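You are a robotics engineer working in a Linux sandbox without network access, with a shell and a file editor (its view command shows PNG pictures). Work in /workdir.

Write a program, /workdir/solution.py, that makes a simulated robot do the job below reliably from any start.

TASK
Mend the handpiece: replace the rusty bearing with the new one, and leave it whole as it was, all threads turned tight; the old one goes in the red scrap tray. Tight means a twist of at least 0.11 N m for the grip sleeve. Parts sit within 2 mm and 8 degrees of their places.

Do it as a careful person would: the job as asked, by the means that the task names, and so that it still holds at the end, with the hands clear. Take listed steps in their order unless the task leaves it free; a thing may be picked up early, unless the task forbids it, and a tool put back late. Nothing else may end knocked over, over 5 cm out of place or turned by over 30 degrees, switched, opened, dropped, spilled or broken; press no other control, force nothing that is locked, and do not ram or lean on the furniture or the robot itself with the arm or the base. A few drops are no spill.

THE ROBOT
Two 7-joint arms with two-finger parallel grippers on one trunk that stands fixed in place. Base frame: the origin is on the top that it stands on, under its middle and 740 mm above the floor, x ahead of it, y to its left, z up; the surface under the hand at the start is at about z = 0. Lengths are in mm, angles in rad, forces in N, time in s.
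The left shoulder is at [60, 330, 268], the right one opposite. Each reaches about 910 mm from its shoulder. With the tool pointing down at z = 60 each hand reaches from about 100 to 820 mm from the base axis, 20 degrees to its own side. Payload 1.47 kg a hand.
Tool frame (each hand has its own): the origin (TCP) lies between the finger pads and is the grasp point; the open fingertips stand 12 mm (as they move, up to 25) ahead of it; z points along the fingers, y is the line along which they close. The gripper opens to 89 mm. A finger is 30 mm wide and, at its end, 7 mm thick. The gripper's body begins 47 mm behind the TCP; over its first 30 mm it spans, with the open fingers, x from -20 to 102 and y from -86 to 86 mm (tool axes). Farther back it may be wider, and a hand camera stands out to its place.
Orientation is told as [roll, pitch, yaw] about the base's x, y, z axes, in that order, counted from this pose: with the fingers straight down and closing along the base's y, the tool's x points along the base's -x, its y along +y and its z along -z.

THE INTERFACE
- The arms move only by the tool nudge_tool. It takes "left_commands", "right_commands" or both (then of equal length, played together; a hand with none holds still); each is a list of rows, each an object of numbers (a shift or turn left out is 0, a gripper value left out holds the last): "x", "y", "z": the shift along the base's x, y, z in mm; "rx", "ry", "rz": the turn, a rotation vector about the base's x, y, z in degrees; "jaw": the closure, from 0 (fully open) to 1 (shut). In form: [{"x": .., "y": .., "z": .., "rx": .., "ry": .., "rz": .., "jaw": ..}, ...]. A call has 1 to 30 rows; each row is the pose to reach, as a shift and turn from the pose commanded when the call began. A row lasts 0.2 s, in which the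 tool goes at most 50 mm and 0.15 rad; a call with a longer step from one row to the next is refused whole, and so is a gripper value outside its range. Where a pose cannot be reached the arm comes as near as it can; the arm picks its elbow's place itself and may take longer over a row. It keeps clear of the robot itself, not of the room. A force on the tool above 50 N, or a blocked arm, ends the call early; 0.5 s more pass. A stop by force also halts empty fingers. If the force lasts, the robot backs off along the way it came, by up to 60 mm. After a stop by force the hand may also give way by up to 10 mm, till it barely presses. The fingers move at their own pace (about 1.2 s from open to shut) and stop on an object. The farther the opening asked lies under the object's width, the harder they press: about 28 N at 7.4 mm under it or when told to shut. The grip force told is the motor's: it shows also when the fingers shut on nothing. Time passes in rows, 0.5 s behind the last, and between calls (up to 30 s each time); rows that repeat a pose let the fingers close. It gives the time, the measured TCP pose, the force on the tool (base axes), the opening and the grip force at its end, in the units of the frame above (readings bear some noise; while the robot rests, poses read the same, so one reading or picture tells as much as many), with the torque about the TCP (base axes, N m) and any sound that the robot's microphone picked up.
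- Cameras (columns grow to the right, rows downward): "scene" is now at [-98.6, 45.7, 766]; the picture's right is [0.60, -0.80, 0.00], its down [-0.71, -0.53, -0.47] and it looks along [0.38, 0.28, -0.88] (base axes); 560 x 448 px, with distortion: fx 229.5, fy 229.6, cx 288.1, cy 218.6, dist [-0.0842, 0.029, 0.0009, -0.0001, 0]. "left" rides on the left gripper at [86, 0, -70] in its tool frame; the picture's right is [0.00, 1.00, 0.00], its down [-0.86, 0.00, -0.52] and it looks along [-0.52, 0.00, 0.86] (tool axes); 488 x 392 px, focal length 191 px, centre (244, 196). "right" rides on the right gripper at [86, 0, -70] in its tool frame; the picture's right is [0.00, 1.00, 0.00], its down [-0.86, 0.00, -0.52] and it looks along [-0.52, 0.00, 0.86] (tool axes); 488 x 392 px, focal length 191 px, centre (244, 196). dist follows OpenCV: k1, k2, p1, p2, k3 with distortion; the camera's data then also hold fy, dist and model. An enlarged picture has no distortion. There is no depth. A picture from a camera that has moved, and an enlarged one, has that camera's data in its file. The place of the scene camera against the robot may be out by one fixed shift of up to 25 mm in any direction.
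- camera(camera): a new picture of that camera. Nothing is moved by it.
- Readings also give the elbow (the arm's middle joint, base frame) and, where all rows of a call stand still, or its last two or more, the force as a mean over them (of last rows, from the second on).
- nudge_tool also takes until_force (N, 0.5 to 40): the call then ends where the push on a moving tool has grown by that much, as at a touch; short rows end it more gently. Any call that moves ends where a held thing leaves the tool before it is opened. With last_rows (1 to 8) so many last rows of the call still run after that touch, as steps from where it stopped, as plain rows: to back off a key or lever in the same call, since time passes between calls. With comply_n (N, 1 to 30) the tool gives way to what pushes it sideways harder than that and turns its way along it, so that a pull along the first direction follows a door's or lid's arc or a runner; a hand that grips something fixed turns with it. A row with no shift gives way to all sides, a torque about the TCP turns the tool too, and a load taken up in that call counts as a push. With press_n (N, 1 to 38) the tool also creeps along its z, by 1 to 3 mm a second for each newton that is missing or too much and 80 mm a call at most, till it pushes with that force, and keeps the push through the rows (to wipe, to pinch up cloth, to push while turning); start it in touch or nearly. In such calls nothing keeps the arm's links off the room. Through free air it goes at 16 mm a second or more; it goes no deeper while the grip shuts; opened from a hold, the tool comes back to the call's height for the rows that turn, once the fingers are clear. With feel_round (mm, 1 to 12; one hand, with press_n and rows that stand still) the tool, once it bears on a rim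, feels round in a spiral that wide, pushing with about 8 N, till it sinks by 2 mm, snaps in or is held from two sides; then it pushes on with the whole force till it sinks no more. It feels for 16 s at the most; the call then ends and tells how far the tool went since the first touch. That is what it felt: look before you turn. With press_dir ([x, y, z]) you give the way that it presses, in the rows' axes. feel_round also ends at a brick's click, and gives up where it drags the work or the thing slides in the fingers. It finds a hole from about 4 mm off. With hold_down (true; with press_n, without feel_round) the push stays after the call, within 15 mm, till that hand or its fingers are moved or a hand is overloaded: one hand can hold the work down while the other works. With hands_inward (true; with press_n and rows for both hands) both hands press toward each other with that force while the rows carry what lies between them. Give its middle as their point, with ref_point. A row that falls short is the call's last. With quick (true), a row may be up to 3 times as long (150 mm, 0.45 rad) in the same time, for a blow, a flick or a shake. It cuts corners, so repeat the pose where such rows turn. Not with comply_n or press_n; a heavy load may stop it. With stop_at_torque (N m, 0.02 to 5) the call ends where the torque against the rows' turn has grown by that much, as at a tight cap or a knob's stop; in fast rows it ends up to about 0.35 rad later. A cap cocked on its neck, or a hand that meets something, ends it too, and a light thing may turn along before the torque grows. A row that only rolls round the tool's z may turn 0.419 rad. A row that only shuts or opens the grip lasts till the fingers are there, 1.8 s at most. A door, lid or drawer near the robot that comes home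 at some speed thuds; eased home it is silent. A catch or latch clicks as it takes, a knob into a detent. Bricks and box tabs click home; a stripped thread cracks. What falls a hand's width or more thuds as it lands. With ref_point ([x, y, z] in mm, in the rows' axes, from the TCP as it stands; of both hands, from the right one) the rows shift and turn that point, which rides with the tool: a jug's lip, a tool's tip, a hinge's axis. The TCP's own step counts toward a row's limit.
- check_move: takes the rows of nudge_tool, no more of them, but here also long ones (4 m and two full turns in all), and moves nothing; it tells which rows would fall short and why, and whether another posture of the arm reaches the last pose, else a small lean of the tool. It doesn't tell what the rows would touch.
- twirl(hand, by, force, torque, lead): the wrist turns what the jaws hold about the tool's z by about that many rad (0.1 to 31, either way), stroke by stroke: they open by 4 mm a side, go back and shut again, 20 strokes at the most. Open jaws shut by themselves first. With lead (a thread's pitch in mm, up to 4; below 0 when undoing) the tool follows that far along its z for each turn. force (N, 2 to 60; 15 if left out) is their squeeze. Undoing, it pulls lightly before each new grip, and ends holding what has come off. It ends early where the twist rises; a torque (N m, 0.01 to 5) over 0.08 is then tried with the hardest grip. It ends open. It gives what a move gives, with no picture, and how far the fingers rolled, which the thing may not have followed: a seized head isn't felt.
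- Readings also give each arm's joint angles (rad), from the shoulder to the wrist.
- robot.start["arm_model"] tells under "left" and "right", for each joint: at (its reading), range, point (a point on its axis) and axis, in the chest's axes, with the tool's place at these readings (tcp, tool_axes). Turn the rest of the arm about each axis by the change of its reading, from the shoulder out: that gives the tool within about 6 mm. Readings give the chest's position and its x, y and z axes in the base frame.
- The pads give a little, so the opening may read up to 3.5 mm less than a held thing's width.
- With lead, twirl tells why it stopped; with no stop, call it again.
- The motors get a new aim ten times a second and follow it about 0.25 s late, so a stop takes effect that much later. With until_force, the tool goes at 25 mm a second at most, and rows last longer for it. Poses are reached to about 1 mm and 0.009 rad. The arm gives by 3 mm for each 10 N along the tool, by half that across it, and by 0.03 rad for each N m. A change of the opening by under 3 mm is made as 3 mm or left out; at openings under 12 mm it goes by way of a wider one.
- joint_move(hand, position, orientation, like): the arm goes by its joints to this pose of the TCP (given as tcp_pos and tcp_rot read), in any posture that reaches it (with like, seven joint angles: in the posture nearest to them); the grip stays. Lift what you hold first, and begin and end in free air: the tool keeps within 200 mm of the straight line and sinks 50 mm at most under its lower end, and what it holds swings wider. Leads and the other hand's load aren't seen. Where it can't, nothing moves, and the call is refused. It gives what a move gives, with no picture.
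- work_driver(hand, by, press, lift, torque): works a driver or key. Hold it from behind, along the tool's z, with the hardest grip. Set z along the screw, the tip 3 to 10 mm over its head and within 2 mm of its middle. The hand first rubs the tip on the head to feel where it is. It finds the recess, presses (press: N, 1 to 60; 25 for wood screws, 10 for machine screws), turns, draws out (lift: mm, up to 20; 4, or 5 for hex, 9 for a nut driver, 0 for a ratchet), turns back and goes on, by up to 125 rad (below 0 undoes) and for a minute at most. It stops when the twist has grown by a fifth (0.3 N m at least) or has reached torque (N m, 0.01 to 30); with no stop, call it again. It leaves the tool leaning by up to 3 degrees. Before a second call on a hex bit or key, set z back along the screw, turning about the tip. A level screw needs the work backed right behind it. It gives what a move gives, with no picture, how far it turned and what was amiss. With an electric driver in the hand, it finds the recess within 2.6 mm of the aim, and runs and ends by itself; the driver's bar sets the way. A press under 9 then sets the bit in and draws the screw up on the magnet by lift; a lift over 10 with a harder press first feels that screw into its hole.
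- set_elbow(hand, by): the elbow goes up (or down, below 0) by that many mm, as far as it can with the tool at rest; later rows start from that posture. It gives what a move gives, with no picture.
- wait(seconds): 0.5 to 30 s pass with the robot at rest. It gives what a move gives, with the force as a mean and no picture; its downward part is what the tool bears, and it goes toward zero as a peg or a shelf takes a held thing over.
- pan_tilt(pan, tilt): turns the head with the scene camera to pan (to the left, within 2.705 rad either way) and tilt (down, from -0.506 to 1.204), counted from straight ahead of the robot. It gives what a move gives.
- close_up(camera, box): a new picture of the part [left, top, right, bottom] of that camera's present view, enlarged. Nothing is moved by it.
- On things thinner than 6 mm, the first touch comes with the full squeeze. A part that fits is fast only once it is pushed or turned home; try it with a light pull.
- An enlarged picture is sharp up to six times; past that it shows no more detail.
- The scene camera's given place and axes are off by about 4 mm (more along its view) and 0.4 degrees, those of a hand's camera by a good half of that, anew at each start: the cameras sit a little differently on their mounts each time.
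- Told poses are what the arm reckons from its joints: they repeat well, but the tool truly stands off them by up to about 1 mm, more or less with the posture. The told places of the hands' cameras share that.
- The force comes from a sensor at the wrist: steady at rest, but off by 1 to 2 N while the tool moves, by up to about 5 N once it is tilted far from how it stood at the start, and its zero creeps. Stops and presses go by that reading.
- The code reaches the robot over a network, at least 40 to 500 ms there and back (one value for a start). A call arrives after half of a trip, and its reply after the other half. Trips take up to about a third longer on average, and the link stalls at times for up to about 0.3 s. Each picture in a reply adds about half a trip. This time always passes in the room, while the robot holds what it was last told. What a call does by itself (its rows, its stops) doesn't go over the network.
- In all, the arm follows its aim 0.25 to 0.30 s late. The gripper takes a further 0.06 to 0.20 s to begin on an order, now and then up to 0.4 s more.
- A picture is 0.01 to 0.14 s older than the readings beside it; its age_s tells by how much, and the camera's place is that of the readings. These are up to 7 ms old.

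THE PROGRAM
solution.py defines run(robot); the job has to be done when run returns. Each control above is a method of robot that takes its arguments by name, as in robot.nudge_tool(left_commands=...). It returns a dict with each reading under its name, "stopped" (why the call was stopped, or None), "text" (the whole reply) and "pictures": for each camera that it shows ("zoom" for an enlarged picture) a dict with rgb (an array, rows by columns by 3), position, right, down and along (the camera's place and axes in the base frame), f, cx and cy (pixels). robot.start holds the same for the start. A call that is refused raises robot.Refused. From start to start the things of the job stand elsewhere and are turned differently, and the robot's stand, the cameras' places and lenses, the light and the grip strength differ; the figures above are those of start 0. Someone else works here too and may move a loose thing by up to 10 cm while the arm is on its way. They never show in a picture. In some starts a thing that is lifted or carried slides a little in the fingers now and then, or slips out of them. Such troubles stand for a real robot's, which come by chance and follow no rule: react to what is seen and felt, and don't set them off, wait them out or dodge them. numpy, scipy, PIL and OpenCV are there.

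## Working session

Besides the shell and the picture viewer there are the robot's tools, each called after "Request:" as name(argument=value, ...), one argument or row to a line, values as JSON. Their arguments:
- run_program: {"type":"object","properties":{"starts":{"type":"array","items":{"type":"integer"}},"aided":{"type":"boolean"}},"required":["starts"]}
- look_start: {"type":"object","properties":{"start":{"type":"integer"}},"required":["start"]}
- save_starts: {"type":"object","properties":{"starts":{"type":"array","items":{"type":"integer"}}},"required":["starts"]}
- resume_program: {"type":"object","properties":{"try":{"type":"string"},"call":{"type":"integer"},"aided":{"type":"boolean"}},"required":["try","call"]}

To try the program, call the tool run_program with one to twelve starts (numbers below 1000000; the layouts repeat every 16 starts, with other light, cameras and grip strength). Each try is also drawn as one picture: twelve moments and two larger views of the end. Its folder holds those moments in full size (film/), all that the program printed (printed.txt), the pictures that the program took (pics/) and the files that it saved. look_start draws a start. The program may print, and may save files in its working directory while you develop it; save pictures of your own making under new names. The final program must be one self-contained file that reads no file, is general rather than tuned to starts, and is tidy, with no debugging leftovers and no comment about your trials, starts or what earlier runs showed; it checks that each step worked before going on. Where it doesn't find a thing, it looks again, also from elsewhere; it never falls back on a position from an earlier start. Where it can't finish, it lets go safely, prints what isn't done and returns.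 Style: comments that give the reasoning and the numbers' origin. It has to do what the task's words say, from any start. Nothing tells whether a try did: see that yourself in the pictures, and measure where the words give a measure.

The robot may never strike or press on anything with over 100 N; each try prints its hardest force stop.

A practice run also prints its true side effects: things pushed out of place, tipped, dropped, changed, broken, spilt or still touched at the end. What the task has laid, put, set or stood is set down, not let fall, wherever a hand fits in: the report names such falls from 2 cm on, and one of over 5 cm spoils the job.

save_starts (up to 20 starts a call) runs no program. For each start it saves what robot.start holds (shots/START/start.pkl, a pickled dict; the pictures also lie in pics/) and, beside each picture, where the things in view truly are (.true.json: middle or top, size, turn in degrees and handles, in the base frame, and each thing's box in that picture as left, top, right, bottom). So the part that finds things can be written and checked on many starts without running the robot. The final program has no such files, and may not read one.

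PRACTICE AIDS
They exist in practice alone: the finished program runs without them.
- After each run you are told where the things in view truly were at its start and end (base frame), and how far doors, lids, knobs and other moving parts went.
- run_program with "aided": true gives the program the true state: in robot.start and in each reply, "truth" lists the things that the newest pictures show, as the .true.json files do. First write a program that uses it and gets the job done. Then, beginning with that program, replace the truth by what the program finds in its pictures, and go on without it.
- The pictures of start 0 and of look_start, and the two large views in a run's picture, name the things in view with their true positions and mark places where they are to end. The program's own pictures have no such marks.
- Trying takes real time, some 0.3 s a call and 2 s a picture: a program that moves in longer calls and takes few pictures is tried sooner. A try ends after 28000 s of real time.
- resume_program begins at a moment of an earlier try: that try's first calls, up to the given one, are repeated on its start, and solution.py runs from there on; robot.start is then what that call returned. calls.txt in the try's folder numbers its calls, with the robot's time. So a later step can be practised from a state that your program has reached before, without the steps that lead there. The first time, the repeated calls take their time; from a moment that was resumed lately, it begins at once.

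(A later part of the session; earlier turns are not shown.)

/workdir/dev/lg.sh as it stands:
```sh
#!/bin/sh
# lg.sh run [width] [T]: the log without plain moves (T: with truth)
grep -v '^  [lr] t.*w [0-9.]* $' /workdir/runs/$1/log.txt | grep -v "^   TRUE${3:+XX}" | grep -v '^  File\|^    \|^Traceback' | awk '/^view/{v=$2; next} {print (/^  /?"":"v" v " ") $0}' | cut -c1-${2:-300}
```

```bash
cd /workdir; cat src/e_arm.py; cat dev/drop.py; cat dev/footer.py; dev/lg.sh 041_start7 200 | tail -20
```

```text
# ------------------------------------------------------------------------------------------------
# Moving: one arm, with its hand and its camera.
# ------------------------------------------------------------------------------------------------

TOOL_DOWN = np.diag([-1.0, 1.0, -1.0])    # the tool's axes at roll, pitch and yaw 0
FULL_OPENING = 88.7
TCP = np.zeros(3)


def facing(bearing, lean=0.0):
    """The tool's axes with the camera's side toward a bearing, and the wrist leaning over to that side.

    Such a lean keeps the pads vertical, so they can still take an upright part.
    """
    return turn((bearing - math.pi) * UP) @ TOOL_DOWN @ turn([0, -lean, 0])


def bearing_of(tool):
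    return math.atan2(tool[0, 1], -tool[1, 1])


def lean_of(tool):
    return math.atan2(-tool[2, 0], -tool[2, 2])


class Arm:
    def __init__(self, robot, side):
        self.robot, self.side = robot, side
        self.sign = 1 if side == 'left' else -1
        self.shoulder = np.array(robot.start['arm_model'][side]['point'][0]) + robot.start['chest position']
        self.mount = np.zeros(6)    # the camera's mounting error: shift and turn in the tool's axes
        self.holding = 0.0          # the width of what the fingers hold
        self.read(robot.start)
        self.forget_aim()
        picture = robot.start['pictures'][side]
        self.frame, self.focal = np.array(np.shape(picture['rgb'])[1::-1], float), picture['f']
        self.lens = (picture['position'] - self.tcp) @ self.tool
        self.lens_axes = self.tool.T @ np.array([picture['right'], picture['down'], picture['along']]).T

    def call(self, control, **arguments):
        try:
            return getattr(self.robot, control)(**arguments)
        except self.robot.Refused as refusal:
            raise Trouble('%s was refused: %s' % (control, refusal)) from None

    def read(self, reply):
        self.reply = reply
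        self.tcp = np.array(reply[self.side + '_tcp_pos'], float)
        self.tool = Rotation.from_euler('xyz', reply[self.side + '_tcp_rot']).as_matrix() @ TOOL_DOWN
        self.force = np.array(reply[self.side + '_force'], float)
        self.opening = reply[self.side + '_opening']
        self.joints = reply[self.side + '_joint angles']
        self.twist = reply[self.side + '_wrist_torque'][2]
        self.still = False
        return reply

    def heard(self, sound):
        return sound in str(self.reply.get('heard'))

    def emptied(self):
        return self.opening < self.holding - 2.5

    def forget_aim(self):
        """Rows count from the commanded pose, which is not told; start again from the reading."""
        self.aim, self.aim_tool, self.trust = self.tcp.copy(), self.tool.copy(), 1

    def do(self, control, **arguments):
        """Call one of the robot's own routines for this hand."""
        reply = self.read(self.call(control, hand=self.side, **arguments))
        self.forget_aim()
        return reply

    def play(self, poses, opening=None, loaded=False, **options):
        """Go through poses [(place, axes), ...], one a row. Returns whether the last was reached."""
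        rows = []
        for place, tool in poses:
            numbers = np.r_[place - self.aim, np.degrees(turn_vector(tool @ self.aim_tool.T))]
            rows.append(dict(zip(('x', 'y', 'z', 'rx', 'ry', 'rz'), numbers.tolist())))
            if opening is not None:
                rows[-1]['jaw'] = min(max(1 - opening / FULL_OPENING, 0.0), 1.0)
        reply = self.read(self.call('nudge_tool', **{self.side + '_commands': rows}, **options))
        if self.emptied():
            self.forget_aim()
            raise Trouble('the part has left the fingers')
        if reply['stopped'] or 'out of reach' in reply['text']:
            self.forget_aim()
            return False
        self.aim, self.aim_tool = np.array(poses[-1][0], float), poses[-1][1]
        self.still = len(rows) > 1 and rows[-1] == rows[-2]
        if not loaded:
            # The joints land up to 0.4 mm off their aim, differently each time: average that out.
            # More than that in free air means that the aim was lost track of.
            self.trust = min(self.trust + 1, 5) if np.linalg.norm(self.tcp - self.aim) < 0.9 else 1
            self.aim += (self.tcp - self.aim) / self.trust
            self.aim_tool = turn(turn_vector(self.tool @ self.aim_tool.T) / self.trust) @ self.aim_tool
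        return True

    def move(self, place, tool=None, point=TCP, step=30.0, rest=0, **options):
        """Take a point of the tool straight to a place, `step` mm a row, and stay for `rest` rows.

        Returns whether it got there.
        """
        tool = self.aim_tool if tool is None else tool
        while True:
            start = self.aim + self.aim_tool @ point
            shift, twist = place - start, turn_vector(tool @ self.aim_tool.T)
            count = math.ceil(max(np.linalg.norm(shift) / step, np.linalg.norm(twist) / 0.14, 1))
            shares = np.arange(1, min(count, 30 - rest) + 1) / count
            tools = [turn(share * twist) @ self.aim_tool for share in shares]
            poses = [(start + share * shift - axes @ point, axes) for share, axes in zip(shares, tools)]
            reached = self.play(poses + poses[-1:] * rest, **options)
            if not reached or len(poses) == count:
                return reached

    def settle(self, place, tool=None, point=TCP):
        """Go to a pose in free air, again if need be, till the reading agrees with it."""
        tool = self.aim_tool if tool is None else tool
        for _ in range(4):
            if not self.move(place, tool, point, rest=1):
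                raise Trouble('the hand was stopped on its way to %s' % np.round(place))
            if np.linalg.norm(self.tcp + self.tool @ point - place) < 0.45:
                break

    def polar(self, place):
        """The azimuth and the distance of a place from the shoulder."""
        return math.atan2(place[1] - self.shoulder[1], place[0] - self.shoulder[0]), apart(place, self.shoulder)

    def within_reach(self, place):
        """The place nearest to the one given that the upright hand reaches at travelling height."""
        azimuth, distance = self.polar(place)
        return at(self.shoulder + np.clip(distance, 170, 620) * toward(azimuth), 0)

    def strain(self, place, tool):
        """How far the wrist, 320 mm behind the TCP, would stand outside the ring that it can reach."""
        distance = self.polar(place - 320 * tool[:, 2])[1]
        nearest = np.interp(place[2], [30, 70, 140], [200, 170, 148])    # by check_move, with 10 mm to spare
        return max(nearest - distance, distance - 680, 0)

    def swing(self, place, tool, **options):
        """Go to a pose on an arc about the shoulder. So the hand never nears the arm's own base,
        and the wrist never rolls through its end stop, where the camera faces the shoulder."""
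        def state(point, axes):
            azimuth, distance = self.polar(point)
            return np.array([azimuth, distance, point[2], wrap(bearing_of(axes) - azimuth), lean_of(axes)])

        start, end = state(self.aim, self.aim_tool), state(place, tool)
        start[3] = self.sign * self.joints[6] + wrap(start[3] - self.sign * self.joints[6])
        change = end - start
        length = np.linalg.norm([change[0] * max(start[1], end[1]), change[1], change[2]])
        count = math.ceil(max(length / 35, math.hypot(change[0] + change[3], change[4]) / 0.125, 1))
        poses = []
        for share in np.arange(1, count + 1) / count:
            azimuth, distance, height, roll, lean = start + share * change
            poses.append((at(self.shoulder + distance * toward(azimuth), height), facing(azimuth + roll, lean)))
        if not all(self.play(poses[k:k + 30], **options) for k in range(0, count, 30)):
            raise Trouble('the hand was stopped on its way to %s' % np.round(place))

    def jump(self, place, bearing, lean=0.0):
        """Go by the joints to a pose high up, into the plain posture with the elbow on top."""
        azimuth = self.polar(place)[0]
        self.do('joint_move', position=[float(v) for v in place],
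                orientation=Rotation.from_matrix(facing(bearing, lean) @ TOOL_DOWN).as_euler('xyz').tolist(),
                like=[-self.sign * azimuth, 0, 0, 1.5, 0, 1.6, self.sign * wrap(bearing - azimuth)])

    def fingers(self, opening):
        self.play([(self.aim, self.aim_tool)], opening, loaded=True)
        self.still = True

    def look(self, point=None, radius=None):
        """A picture of what lies within a radius of a point, or of all that the camera sees."""
        if not self.still:
            self.move(self.aim, rest=1, loaded=True)    # the arm takes a moment to come to rest
        low, high = np.zeros(2), self.frame
        if point is not None:
            x, y, depth = ((point - self.tcp) @ self.tool - self.lens - self.mount[:3]) @ self.lens_axes
            scale = self.focal / max(depth, 20)
            half = self.frame * np.clip(scale * radius / self.frame[1], 1 / 12, 1 / 2)    # sharp up to 6 times
            low = np.clip(self.frame / 2 + scale * np.array([x, y]) - half, 0, self.frame - 2 * half)
            high = np.minimum(low + 2 * half, self.frame)
        return View(self.call('close_up', camera=self.side, box=np.r_[low, high].tolist())['pictures']['zoom'], self)



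# ---- dev: let go of parts in mid air at random moments ----
import random as _rnd
_DROP = dict(p=0.14, most=1, parts=None)
_dropped = {}; _job = []; _rng = _rnd.Random()
_ji4 = Job.__init__
def _ji5(self, robot):
    _ji4(self, robot); _job.append(self); _rng.seed(_DROP.get('seed', 0) + int(1e3 * self.arms[0].lens.sum() + 10 * self.arms[0].tcp.sum() + np.sum(robot.start['pictures']['left']['rgb'] if 'left' in robot.start['pictures'] else 0)))
Job.__init__ = _ji5
_play = Arm.play
def _pl(self, poses, opening=None, loaded=False, **options):
    j = _job[0]; p = j.held
    if p and opening is None and not loaded and 'step' not in options and _dropped.get(p.name, 0) < _DROP['most'] and abs(j.held_lean()) < 0.5 \
            and (_DROP['parts'] is None or p.name in _DROP['parts']) and j.foot()[2] > (165 if apart(self.aim, j.axis) < 20 else 30) and (apart(self.aim, j.axis) > 8 or len(poses) > 3) and _rng.random() < _DROP['p'] * (1 + len(poses) / 6):
        _dropped[p.name] = _dropped.get(p.name, 0) + 1
        k = _rng.randrange(len(poses))
        if k: _play(self, poses[:k])
        LOG('@@@@ dropping', p.name, j.foot())
        _play(self, poses[k:k + 3], p.width + 8, loaded=True)
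        _play(self, [(self.aim, self.aim_tool)], 0, loaded=True)
        return False
    return _play(self, poses, opening, loaded, **options)
Arm.play = _pl
_ji6 = Job.__init__
def _ji7(self, robot):
    _ji6(self, robot)
    if _DROP['parts'] is None:
        _DROP['parts'] = [n for n in _PARTS if _rng.random() < (0.3 if n == 'bur' else 0.7)]
    LOG('@@ will drop', _DROP['parts'])
Job.__init__ = _ji7

# ---- development hooks ----
import pickle as _pk, time as _tm
_n = [0]
_log = open('log.txt', 'w')
def LOG(*a):
    _log.write(' '.join(str(np.round(x, 2).tolist()) if isinstance(x, (np.ndarray, float, np.floating)) else str(x) for x in a) + '\n'); _log.flush()
_vinit = View.__init__
def _vi(self, picture, arm):
    _vinit(self, picture, arm)
    _n[0] += 1; self.id = _n[0]
    d = {k: picture[k] for k in ('position', 'right', 'down', 'along', 'f', 'cx', 'cy')}
    d.update(png=cv2.imencode('.png', np.asarray(picture['rgb'], np.uint8))[1], pose=(arm.tcp, arm.tool), w=arm.opening, mount=arm.mount.copy(), lens=(arm.lens, arm.lens_axes))
    _pk.dump(d, open('v%03d.pkl' % _n[0], 'wb'))
    LOG('view', _n[0])
View.__init__ = _vi
_read = Arm.read
def _rd(self, reply):
    _read(self, reply)
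    txt = [l for l in reply.get('text', '').split('\n') if l.strip() and 'joints allow' not in l and 'force on the tool changed' not in l and not l.startswith(('time_s', 'left_', 'right_', 'chest', 'head pan'))]
    if not reply.get('pictures'):
        LOG('  %s t%.0f c%d' % (self.side[0], reply['time_s'], _calls[0]), self.tcp, 'b%.0f' % math.degrees(math.atan2(self.tool[1, 0], self.tool[0, 0])), 'tilt', (1000*self.tool[:2, 2]).round(), 'F', self.force, 'q137', np.array(self.joints)[[0, 2, 6]].round(1), 'w', self.opening, ' | '.join(txt)[:400])
    return reply
Arm.read = _rd
_truth = {}
def _tr(reply):
    out = []
    for t in reply.get('truth') or []:
        v = (tuple(t.get('centre', t.get('top', ()))), t.get('tilt'))
        if _truth.get(t['name']) != v: out.append('%s %s tilt %s' % (t['name'], list(map(int, v[0])), v[1]))
        _truth[t['name']] = v
    if out: LOG('   TRUE', '; '.join(out))
class _Spy:
    def __init__(s, r): s._r = r; s.n = 0; _tr(r.start)
    def __getattr__(s, k):
        f = getattr(s._r, k)
        if not callable(f) or k == 'Refused': return f
        def g(**kw):
            rep = f(**kw); s.n += 1; _calls[0] = s.n; _tr(rep); return rep
        return g
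_calls = [0]
_fit = fit; _refine = refine; _depth = [0]; _fits = []
def _keep(views, pieces, pose):
    names = {id(v): k for k, v in globals().items() if isinstance(v, (Turned, Slab))}
    _fits.append(([getattr(v, 'id', 0) for v in views], [(names.get(id(s)), o) for s, o in pieces], pose.origin.copy(), pose.axes.copy(), pose.match))
    _pk.dump(_fits, open('fits.pkl', 'wb'))
def fit(view, pieces, pose, span):
    _depth[0] += 1
    try: r = _fit(view, pieces, pose, span)
    finally: _depth[0] -= 1
    _keep([view], pieces, r); return r
def refine(views, pieces, *a, **k):
    r = _refine(views, pieces, *a, **k)
    if not _depth[0]: _keep(views, pieces, r[0])
    return r

_PARTS = {p.name: p for p in (BUR, CAP, SLEEVE, COLLAR, OLD, NEW)}
class _P(_pk.Pickler):
    def persistent_id(s, o):
        if isinstance(o, Part): return ('part', o.name)
        if isinstance(o, _Spy): return ('robot',)
        if isinstance(o, (Pose, Plan, Arm)): return ('obj', type(o).__name__, id(o), {k: v for k, v in o.__dict__.items() if k != 'reply'})
def KEEP(job, steps):
    with open('state_%02d.pkl' % len(steps), 'wb') as f: _P(f).dump(job.__dict__)
    LOG('#### state', len(steps), 'call', _calls[0], steps[0][0])
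_FROM = None
def RESUME(job, steps):
    return steps if _FROM is None else steps[-int(_FROM[-6:-4]):]
_jinit = Job.__init__
def _ji(self, robot):
    if _FROM is None: return _jinit(self, robot)
    made = {}
    class U(_pk.Unpickler):
        def persistent_load(s, p):
            if p[0] == 'part': return _PARTS[p[1]]
            if p[0] == 'robot': return robot
            if p[2] not in made:
                o = made[p[2]] = object.__new__(globals()[p[1]]); o.__dict__.update(p[3])
            return made[p[2]]
    self.__dict__.update(U(open(_FROM, 'rb')).load())
    self.arm.reply = {'stopped': None, 'text': ''}
Job.__init__ = _ji
_ji2 = Job.__init__
def _ji3(self, robot):
    _ji2(self, robot)
    if _FROM and 'back' not in self.__dict__: self.back = self.axis[0] + 214; self.lost_at = None
    for a in self.arms: a.__dict__.setdefault('holding', 0.0)
Job.__init__ = _ji3
v3 holder [264.0, 170.0, 0.0] 0.41 [263.67, 172.75, 0.0] 0.69
v3 board [404.0, 164.0, 0.0] 0.79
v3 tray [232.0, 80.0, 0.0] 0.73
v4 board fits [0.17, 0.18, 0.68, 0.23]
v4 #### state 11 call 7 measure the camera
v4 ==== step measure_camera 5
v5 first [265.1, 175.97, 0.0] 0.7
v11 fits [[264.45, 175.7, 0.75], [262.08, 173.88, 0.72], [261.1, 171.59, 0.67], [262.85, 169.29, 0.73], [266.0, 168.82, 0.67], [267.85, 170.12, 0.74]]
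v11 mount [264.89, 172.13, 1.81, -3.38, -0.8] [264.78, 172.0, -0.09] [0.59, 0.77] 0.73 [1.66, -2.99, -0.82] [2.42, 1.21, 0.88]
v11 #### state 10 call 30 take off the bur
v11 ==== step remove bur 5
v11 stance [420.26, 151.39, 70.0] -2.3 0.0 9.59
v11 stance [264.88, 172.13, 120.0] 0.0 -0.0 30.0
v12 axis [-0.07, -0.02, 0.0] 0.69
v12 stance [264.81, 172.11, 120.0] 0.0 -0.0 30.0
v13 height bur [-0.02, -0.03, 142.78] 0.6
v13 ease 0.0 196.7:0.2(0) 198.4:0.1(0)
v13 TROUBLE the part has left the fingers
v13 stance [420.26, 151.39, 70.0] -2.3 0.0 9.62
  l t70 c45 [264.5, 172.3, 237.1] b-38 tilt [1.0, -2.0] F [0.1, -0.1, 0.2] q137 [0.7, -0.1, 0.0] w 0.0 stopped in row 1 (left hand): the held thing left the tool; the commanded pose is now the measure
```

```bash
cd /workdir; cat src/f_job.py
```

```text
# ------------------------------------------------------------------------------------------------
# The job. The handpiece stands upright in a bolted holder. Its parts come off upward in the order
# bur, dust cap, grip sleeve, collar, bearing, and go on again the other way round.
# ------------------------------------------------------------------------------------------------

class Part:
    def __init__(self, name, shape, seat, lead, width, rests=0, lies=None):
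        self.name, self.shape = name, shape
        self.seat = seat      # the height of its foot on the handpiece
        self.lead = lead      # how far its foot stands ahead of the TCP when it is held
        self.width = width    # the opening that the fingers read on it
        self.rests = rests    # how far above its seat it stays till it is screwed or pressed home
        # On its side: how high its middle lies, how its axis rises, and how far from its foot it is gripped.
        self.lies = lies or (shape.radius, 0.0, shape.height / 2)
        self.long = shape.height > 4 * shape.radius
        self.centred = [(shape, -shape.height / 2 * UP)]

    def judge(self, views, pose):
        """Any straight edge passes for the bur's shank, so the blue band on it must show as well."""
        if self.shape is CUTTER:
            bands = []
            for view in views:
                colours = np.log(sample(view.tone, view.project(pose(np.outer(np.arange(-14, 12), UP)))[None])[0])
                blue = 2 * (colours[:, 2] - colours[:, 0])    # log B/R along it; the band is 5 to 7 mm past the middle
                bands.append(blue[18:23].max() - max(np.median(blue[:14]), blue[-1]))
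            pose.match += np.clip(np.mean(bands) - 0.2, -0.4, 0.1) * 2
        return pose


# Each lead keeps the pads on the part alone and the fingertips off what lies under it.
BUR = Part('bur', CUTTER, 143, 54, 5.0, lies=(2.4, 0.046, 44))
CAP = Part('dust cap', NOSE, 151, 25.5, 12.6, 1)
SLEEVE = Part('grip sleeve', TUBE, 86, 36, 23.2, 3, lies=(11.3, -0.05, 36))
COLLAR = Part('collar', BRASS_RING, 129, 26.5, 11.5)
OLD = Part('rusty bearing', RUSTY_RING, 124, 19, 12.5)
NEW = Part('new bearing', SEALED_RING, 124, 19, 12.7)

SPINDLE_TOP = 161.0
BEARING_PEG, SPARE_PEG, BUR_BLOCK = np.array([[-22.0, -16, 0], [22, -16, 0], [0, 20, 0]])   # on the board
BOARD_TOP, PEG_SHOULDER, BLOCK_TOP, TRAY_FLOOR = 10.0, 18.0, 26.0, 4.0    # the block's hole ends at the board's top
BOARD = [(PLATE, np.zeros(3)), (BLOCK, BUR_BLOCK), (FUNNEL, BUR_BLOCK), (PEG, SPARE_PEG), (PEG, BEARING_PEG)]
HOMES = {NEW: at(BEARING_PEG, PEG_SHOULDER), BUR: at(BUR_BLOCK, BOARD_TOP)}    # their feet on the board
TRAVEL = 238.0    # TCP height: the fingertips clear the bur, and a held bur the spindle, by 17 mm
LOW = 110.0       # TCP height: the fingertips clear the tallest loose part by 20 mm
STROKE = 2.9      # the wrist's turn in one stroke on the sleeve
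PADS = np.array([0.0, 0.0, 20.0])    # where the pads take a small part, in the tool's frame
STEEP = 0.5       # the hand leans more than this only to right a fallen part
TIP_OVER = -0.95  # a ring that lay on its side, let go at this lean, is 20 degrees past its tipping point

# The hand as points in the tool's frame, from boxes: x from, x to, half width, and the z of the front.
HAND = np.array([(x, y, front - behind)
                 for least, most, side, front in ((-15, 15, 30, FINGERTIP), (-15, 15, 42, 5), (-12, 12, 68, -8),
                                                  (-40, 40, 53, -47), (0, 113, 20, -60))
                 for x in np.linspace(least, most, 2 + (most - least) // 12)
                 for y in np.linspace(-side, side, 2 + side // 6) for behind in (0, 30)])
WRIST = np.array([at(55 * toward(k * math.pi / 6), -behind) for k in range(12) for behind in range(130, 390, 25)])


def alone(shape):
    return [(shape, np.zeros(3))]


class Bench:
    """Where things are, and how the hand gets to them."""

    def __init__(self, robot):
        self.arms = [Arm(robot, 'left'), Arm(robot, 'right')]
        self.arm = None                 # the arm at work; the other one waits out of the way
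        self.stand = self.axis = None   # the handpiece's measured pose, and its axis as last seen
        self.board = self.tray = None
        self.plan = self.clear = None   # a plan of the bench, and the free room at each of its cells
        self.back = None                # the x at which the bare bench ends and the leaflet stands
        self.mounted = [OLD, COLLAR, SLEEVE, CAP, BUR]
        self.on_board = {NEW: HOMES[NEW]}    # part: its foot in the board's frame
        self.parked = {}                     # part: where its foot was last seen
        self.lost_at = None                  # where to begin looking for a part that is in none of these

    def rest(self, arm):
        """Put an arm high up at its own side."""
        azimuth = arm.sign * math.radians(80)
        arm.jump(at(arm.shoulder + 380 * toward(azimuth), 450), azimuth)

    def rise(self, height=TRAVEL):
        arm = self.arm
        if arm.aim[2] < height - 1:
            arm.move(at(arm.aim, height))
        if lean_of(arm.aim_tool) < -STEEP:
            arm.move(arm.aim, facing(bearing_of(arm.aim_tool)))

    def use(self, arm, place, bearing, lean=0.0):
        """Bring an arm high over a place, after sending the other away."""
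        if arm is not self.arm:
            self.rest(self.arms[1 - self.arms.index(arm)])
        self.arm = arm
        arm.jump(at(place, 400), bearing, lean)

    def travel(self, place, tool, height=TRAVEL):
        """Go over everything to above a place. A steep lean is taken up only there, as the wrist sweeps wide."""
        self.rise(height)
        steep = lean_of(tool) < -STEEP
        self.arm.swing(at(place, height), facing(bearing_of(tool)) if steep else tool)
        if steep:
            self.arm.settle(at(place, height), tool)

    def touch(self, height, step=0.8, force=3.0):
        """Go down to a TCP height. Returns the height at which something was met, or None."""
        arm = self.arm
        reached = arm.move(at(arm.aim, height), step=step, rest=1, until_force=force)
        return None if reached else arm.tcp[2]

    def descend(self, place, tool):
        """Bring the TCP down to a place: briskly where the air is known to be free, else feeling its way."""
        arm, known = self.arm, self.obstacles(place)
        room = self.room(place, tool, known[known[:, 3] > 40])
        if room < -8:
            raise Trouble('there is no room for the hand at %s' % np.round(place))
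        arm.move(at(place, arm.aim[2]), tool)
        if room > 8 and arm.aim[2] > LOW:
            arm.move(at(place, max(place[2], LOW)))
        if self.touch(place[2], step=5, force=8) is not None:
            raise Trouble('the hand met something on its way down to %s' % np.round(place))

    def loose(self):
        """The feet of the parts that stand on the bench, on the board or in the tray."""
        return {**self.parked, **{part: self.board(foot) for part, foot in self.on_board.items()}}

    def lost(self, part):
        return part not in self.mounted and part not in self.loose()

    def lose(self, part, place):
        """Strike a part from the record of where things are."""
        self.mounted = [other for other in self.mounted if other is not part]
        self.on_board.pop(part, None)
        self.parked.pop(part, None)
        self.lost_at = at(place, 0)

    def ground(self, place):
        """The height of what a loose part would rest on at a place."""
        for pose, shape, height in ((self.board, PLATE, BOARD_TOP), (self.tray, TRAY, TRAY_FLOOR)):
            if (np.abs((place - pose.origin) @ pose.axes)[:2] < shape.half).all():
                return height
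        return 0.0

    def obstacles(self, place):
        """What stands about, as upright cylinders (x, y, radius, height), save what is at the place, if any."""
        things = [(self.axis, 56, 12), (self.axis, 36, 55), (self.axis, 13, 150), (self.axis, 7, 195),
                  ((self.back + 5000, self.axis[1]), 5000, 270), (np.zeros(2), 60, 900)]
        things += [(arm.shoulder, 65, 900) for arm in self.arms]
        things += [(foot, part.shape.radius, foot[2] + part.shape.height) for part, foot in self.loose().items()]
        things += [(self.board(BUR_BLOCK), 14, BLOCK_TOP), (self.board(SPARE_PEG), 5, 23), (self.board(BEARING_PEG), 5, 23)]
        things += [(point, 2, TRAY.height) for point in self.tray(TRAY.edges(None)[0][::2])]
        return np.array([(*centre[:2], radius, height) for centre, radius, height in things
                         if place is None or apart(centre, place) > 12])

    def room(self, place, tool, known):
        """How far the hand stays from obstacles with the TCP at a place, up to 30 mm; less if out of reach."""
        body = place + np.vstack([HAND, WRIST]) @ tool.T
        beside = np.linalg.norm(body[:, None, :2] - known[:, :2], axis=-1) - known[:, 2]
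        return min(np.maximum(beside, 3 * (body[:, 2:] - known[:, 3])).min(), 30) - 5 * self.arm.strain(place, tool)

    def stance(self, place, liked=None, lean=None, plan=None):
        """The tool's axes for working with the TCP at a place: within reach, with room for the hand,
        leaning no more than that takes, and else facing as liked. A plan adds the things that it shows."""
        azimuth, known = self.arm.polar(place)[0], self.obstacles(place)
        liked = 0 if liked is None else np.clip(wrap(liked - azimuth), -2.3, 2.3)
        rolls = np.r_[liked, np.linspace(-2.3, 2.3, 31)]
        if lean is not None and lean < -STEEP:
            # The wrist then reaches only to the sides; the arm's own side is the emptier one.
            liked, rolls = -self.arm.sign * math.pi / 2, rolls[np.abs(rolls) > 1.2]
        clear = None if plan is None else plan.clearance(~plan.things() | (plan.gap_to(place) < 24))

        def merit(choice):
            tool = facing(azimuth + choice[0], choice[1])
            room = self.room(place, tool, known)
            if plan is not None:
                # A plan tells no heights. Most things are low, but keep the camera off them if it can be.
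                hand = place + HAND @ tool.T
                gaps = plan.value_at(clear, hand)
                room = min(room, gaps[hand[:, 2] < 45].min(initial=30)) + 10 * np.mean(gaps > 10)
            return room - 150 * choice[1] - 2 * abs(choice[0] - liked)

        roll, lean = max(itertools.product(rolls, np.arange(0, 0.41, 0.04) if lean is None else [lean]), key=merit)
        LOG('stance', place, roll, lean, merit((roll, lean)) + 150 * lean)
        return facing(azimuth + roll, lean)

    def handpiece(self):
        return ([(MOTOR, np.zeros(3)), (SPINDLE, np.zeros(3))]
                + [(part.shape, part.seat * UP) for part in self.mounted])

    def survey(self):
        """Look over the bench from one place after another till all three things are found."""
        left, right = self.arms
        for arm, place, bearing in ((right, (300, 100), 180), (left, (330, 420), 150), (left, (260, 130), -140),
                                    (right, (330, -150), 140), (right, (330, -420), -150), (left, (200, 600), 170)):
            # Leaning back by 0.35 rad, the camera looks almost straight down.
            self.use(arm, place, math.radians(bearing), -0.35)
            plan = Plan(arm.look(), place, 400)
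            # A leaflet shows the holder too, so a teal patch counts only if a handpiece stands on it.
            for patch in plan.find('holder', 3):
                if self.axis is None and patch.match > 0.15:
                    view = arm.look(at(patch.origin, 110), 110)
                    found = fit(view, self.handpiece(), Pose(patch.origin), [16, 16, 0, 0, 0, 0])
                    LOG('holder', patch.origin, patch.match, found.origin, found.match)
                    self.axis = found.origin if found.match > 0.3 else None
            for name in ('board', 'tray'):
                found, known = plan.find(name)[0], getattr(self, name)
                LOG(name, found.origin, found.match)
                if found.match > 0.55 and (known is None or found.match > known.match):
                    setattr(self, name, found)
            if self.axis is not None and apart(self.axis, place) < 220 and self.plan is None:
                self.plan, self.clear = plan, plan.bench(self.axis)
                behind = (self.clear > 25) & (np.abs(plan.places[..., 1] - self.axis[1]) < 100)
                self.back = plan.places[behind][:, 0].max(initial=self.axis[0] + 150) + 25
            if self.plan and self.board and self.tray:
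                self.board = self.fit_board(self.board)
                return
        raise Trouble('the handpiece, the parts board and the scrap tray were not all found')

    def fit_board(self, rough):
        """The board's exact pose. Its outline is nearly square, so all four quarter turns are tried."""
        view = self.arm.look(at(rough.origin, 10), 70)
        pieces = BOARD + ([(SEALED_RING, self.on_board[NEW])] if NEW in self.on_board else [])
        fits = [fit(view, pieces, rough.moved(np.r_[0, 0, 0, k * math.pi / 2 * UP]), [10, 10, 0, 0, 0, 0.2])
                for k in range(4)]
        LOG('board fits', np.array([f.match for f in fits]))
        return max(fits, key=lambda found: found.match)

    def measure_camera(self):
        """Find the camera's mounting error and the handpiece's axis together, from views all round.

        Rolling the wrist swings the error about while the handpiece stays, which tells them apart.
        The arm nearer to the handpiece does the job: it is the stiffer one there.
        """
        arm, views = min(self.arms, key=lambda a: a.polar(self.axis)[1]), []
        azimuth = arm.polar(self.axis)[0]
        self.use(arm, self.axis, azimuth)
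        arm.swing(at(self.axis, 260), facing(azimuth - 2.0))
        arm.fingers(70)
        pose = fit(arm.look(at(self.axis, 130), 60), self.handpiece(), Pose(self.axis), [16, 16, 0, 0, 0, 0])
        LOG('first', pose.origin, pose.match)
        if pose.match < 0.25:
            raise Trouble('the handpiece is not where it was seen')
        for roll, height in ((-2.0, 205), (-1.2, 165), (-0.4, 240), (0.4, 205), (1.2, 165), (2.0, 240)):
            arm.swing(at(pose.origin, height), facing(azimuth + roll))
            views.append(arm.look(at(pose.origin, 160), 30 if height > 200 else 42))
        # Each view's own fit gives a start; the mounting error makes them differ by a few mm.
        fits = [fit(view, self.handpiece(), pose, [12, 12, 0, 0, 0, 0]) for view in views]
        pixels = [view.project(found(SPINDLE_TOP * UP)) for view, found in zip(views, fits)]
        LOG('fits', np.array([np.r_[f.origin[:2], f.match] for f in fits]))

        def scatter(values):
            for view in views:
                view.remount(np.r_[values[2:], 0, 0, 0])
            return np.r_[np.concatenate([view.project(at(values, SPINDLE_TOP)) - pixel
                                         for view, pixel in zip(views, pixels)]), values[2:] / 2]

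        rough = least_squares(scatter, np.r_[pose.origin[:2], 0, 0, 0], loss='soft_l1').x
        pose, mount = refine(views, self.handpiece(), Pose(at(rough, 0)), [1, 1, 0.5, 0.002, 0.002, 0], 5,
                             np.r_[rough[2:], 0, 0, 0])
        LOG('mount', rough, pose.origin, 1000 * pose.axes[:2, 2], pose.match, mount[:3], 1000 * mount[3:])
        if pose.match < 0.35:
            raise Trouble('the camera could not be measured against the handpiece')
        arm.mount, self.stand, self.axis = mount, pose, at(pose(SPINDLE_TOP * UP), 0)

    def see_axis(self):
        """Look where the spindle's top is; the arm's own error changes a little with its posture."""
        view = self.arm.look(self.stand((SPINDLE_TOP - 6) * UP), 20)
        found = fit(view, self.handpiece(), self.stand, [2, 2, 0, 0, 0, 0])
        LOG('axis', found(SPINDLE_TOP * UP) - self.stand(SPINDLE_TOP * UP), found.match)
        self.axis = at((found if found.match > 0.4 else self.stand)(SPINDLE_TOP * UP), 0)

    def see_height(self, part, low, high):
        """The height of a part's foot on the spindle, looked for between two heights; None if not seen."""
        middle, half = (low + high) / 2, (high - low) / 2
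        view = self.arm.look(at(self.axis, middle + part.shape.height / 2), 0.45 * part.shape.height + 0.7 * half + 12)
        shape = part.shape.above(SPINDLE_TOP + 2 - part.seat) if part is BUR else part.shape
        upright = turn(bearing_of(view.tool) * UP)    # its x points to the camera
        found = fit(view, alone(shape), Pose(at(self.axis, middle), upright), [0, 0.6, half, 0, 0, 0])
        LOG('height', part.name, found.origin - self.axis, found.match)
        # The sleeve's bare nose looks half like the cap.
        return found.origin[2] if found.match > (0.55 if part is CAP else 0.3) else None

    def lookouts(self, place):
        """Take the hand to one viewpoint after another: over a place, from other sides, then around it."""
        azimuth = self.arm.polar(place)[0]
        around = [(place + 140 * toward(azimuth + k * math.pi / 3), 0) for k in range(6)]
        for spot, roll in [(place, -1.6), (place, 1.6)] + around:
            spot = self.arm.within_reach(spot)
            tool = facing(self.arm.polar(spot)[0] + roll)
            if self.room(at(spot, TRAVEL), tool, self.obstacles(spot)) > 0:
                self.travel(spot, tool)
                yield spot

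    def go_over(self, name, offset, height, lean=None):
        """Go over a point of the board or of the tray, which someone may have moved meanwhile.

        Returns the point and the tool's axes for working there with the TCP at a height.
        """
        def see(centre):
            found = Plan(self.arm.look(at(centre, 8), 190), centre, 170, 10).find(name)[0]
            LOG(name, 'again', found.origin, found.match)
            if found.match > 0.45:
                setattr(self, name, self.fit_board(found) if name == 'board' else found)
            return found.match > 0.45

        for _ in range(4):
            place = getattr(self, name)(offset)
            tool = self.stance(at(place, height), lean=lean)
            self.travel(place, tool)
            if not see(place) and not any(see(spot) for spot in self.lookouts(place)):
                break
            if apart(getattr(self, name)(offset), place) < 7 and apart(self.arm.aim, place) < 3:
                return getattr(self, name)(offset), tool
        raise Trouble('the %s was not found' % name)

    def see_block(self):
        """The board's pose anew, from a close look at the block for the bur."""
        view = self.arm.look(at(self.board(BUR_BLOCK), BLOCK_TOP), 28)
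        found = fit(view, BOARD[:4], self.board, [4, 4, 0, 0, 0, 0.04])
        LOG('block', found(BUR_BLOCK) - self.board(BUR_BLOCK), found.match)
        if found.match < 0.28:
            raise Trouble('the board is not where it was')
        self.board = found
        return found

    def see_standing(self, part, foot, span):
        """The foot of a part that stands upright within a span of a place; None if it is not seen."""
        view = self.arm.look(foot + part.shape.height / 2 * UP, 0.4 * part.shape.height + span + 10)
        shape = part.shape.above(BLOCK_TOP + 4 - BOARD_TOP) if part is BUR else part.shape
        found = fit(view, alone(shape), Pose(foot), [span, span, 0, 0, 0, 0])
        LOG('standing', part.name, found.origin, found.origin - foot, found.match)
        return found.origin if found.match > (0.35 if part is BUR else 0.5) else None

    def resting_fits(self, view, part, place, span):
        """Fits of a part's middle within a span of a place: on its side, upright and upside down; the best first."""
        half, (height, rise, _) = part.shape.height / 2, part.lies
        tries = [(turn(k * math.pi / 6 * UP) @ turn([0, math.pi / 2 - rise, 0]), height,
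                  [0, min(span, 14), span, 0.27, 0, 0]) for k in range(12)]
        ends = {BUR: [], CAP: [0, math.pi]}.get(part, [0])    # a bur can't stand; a ring's ends are alike
        tries += [(turn([flip, 0, 0]), half, [span, span, 0, 0, 0, 0]) for flip in ends]
        fits = [fit(view, part.centred, Pose(at(place, self.ground(place) + middle), axes), free)
                for axes, middle, free in tries]
        return sorted((part.judge([view], pose) for pose in fits), key=lambda pose: -pose.match)

    def see_resting(self, part, place):
        """The pose of a loose part's middle from three sides: one view can't tell which way a ring faces."""
        spot, views = self.arm.within_reach(place), []
        for roll in (-1.5, 0, 1.5):
            tool = facing(self.arm.polar(spot)[0] + roll)
            self.travel(spot, tool)
            if apart(spot, self.axis) > 20 and self.room(at(spot, LOW), tool, self.obstacles(spot)) > 8:
                self.arm.move(at(spot, LOW), rest=1)
            views.append(self.arm.look(place, 0.5 * part.shape.height + 12))
        starts = [pose for view in views for pose in self.resting_fits(view, part, place, 6)[:5]]
        fits = [part.judge(views, refine(views, part.centred, pose, [2, 2, 1, 0.2, 0.2, 0], 7)[0]) for pose in starts]
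        found = max(fits, key=lambda pose: pose.match)
        LOG('RESTING', part.name, found.origin, found.axes[:, 2], found.match, np.array([f.match for f in fits]))
        return found

    def search_for(self, part, place):
        """Find a loose part among the specks around a place. Returns the pose of its middle."""
        known = [*self.obstacles(None), *[(x, y, 2, BOARD_TOP) for x, y, _ in self.board(PLATE.edges(None)[0])]]
        for spot in self.lookouts(place):
            fits = []
            for speck in Plan(self.arm.look(spot, 190), spot, 170, 5).specks(7, known):
                close = self.arm.look(at(speck, 6), 0.9 * part.shape.height + 16)
                fits.append(self.resting_fits(close, part, speck, 6 + part.shape.height / 2)[0])
                LOG('speck', speck, fits[-1].origin, fits[-1].match)
                if fits[-1].match > 0.62:
                    break
            for rough in sorted(fits, key=lambda pose: -pose.match)[:2]:
                if rough.match > 0.42 and rough.origin[0] < self.back:
                    found = self.see_resting(part, rough.origin)
                    if found.match > 0.5:
                        return found
                    known.append((*rough.origin[:2], 8, 5))
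        raise Trouble('the %s was not found' % part.name)

    def choose_spot(self, part, lean=0.0, across=False):
        """Look for a bare spot to put a part on. Returns it and the tool's axes there, which may be asked
        to face across the way to the handpiece."""
        for _ in range(5):
            spot = self.free_spot(part)
            place, way = at(spot, part.lead), self.axis - spot
            liked = math.atan2(way[0], -way[1]) if across else None
            self.travel(spot, facing(bearing_of(self.stance(place, liked, lean))))
            plan = Plan(self.arm.look(spot, 170), spot, 150, 0)
            # The smallest part shows in about a hundred cells, the tip of the hand's shadow in a few.
            if plan.things()[plan.gap_to(spot) < 26].sum() < 20:
                return spot, self.stance(place, liked, lean, plan)
            self.avoid(spot)
        raise Trouble('no place was found for the %s' % part.name)

    def avoid(self, spot):
        self.clear = np.minimum(self.clear, self.plan.gap_to(spot) - 15)

    def free_spot(self, part):
        """A bare place near the handpiece, with room for the hand all round and well within its reach."""
        gap_to = self.plan.gap_to
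        wants = [(self.clear, 50), (gap_to(self.axis), 115), (gap_to(self.board.origin), 105),
                 (gap_to(self.tray.origin), 95), (gap_to(self.arm.shoulder), 240), (gap_to(np.zeros(2)), 190)]
        wants += [(gap_to(foot), 90 if SLEEVE in (part, other) else 60) for other, foot in self.parked.items()]
        cost = (gap_to(self.axis) + sum(8 * np.maximum(least - value, 0) for value, least in wants)
                + 1000 * (self.clear < 25))
        LOG('spot cost', float(cost.min()), self.plan.places[np.unravel_index(cost.argmin(), cost.shape)])
        return at(self.plan.places[np.unravel_index(cost.argmin(), cost.shape)], 0)
```

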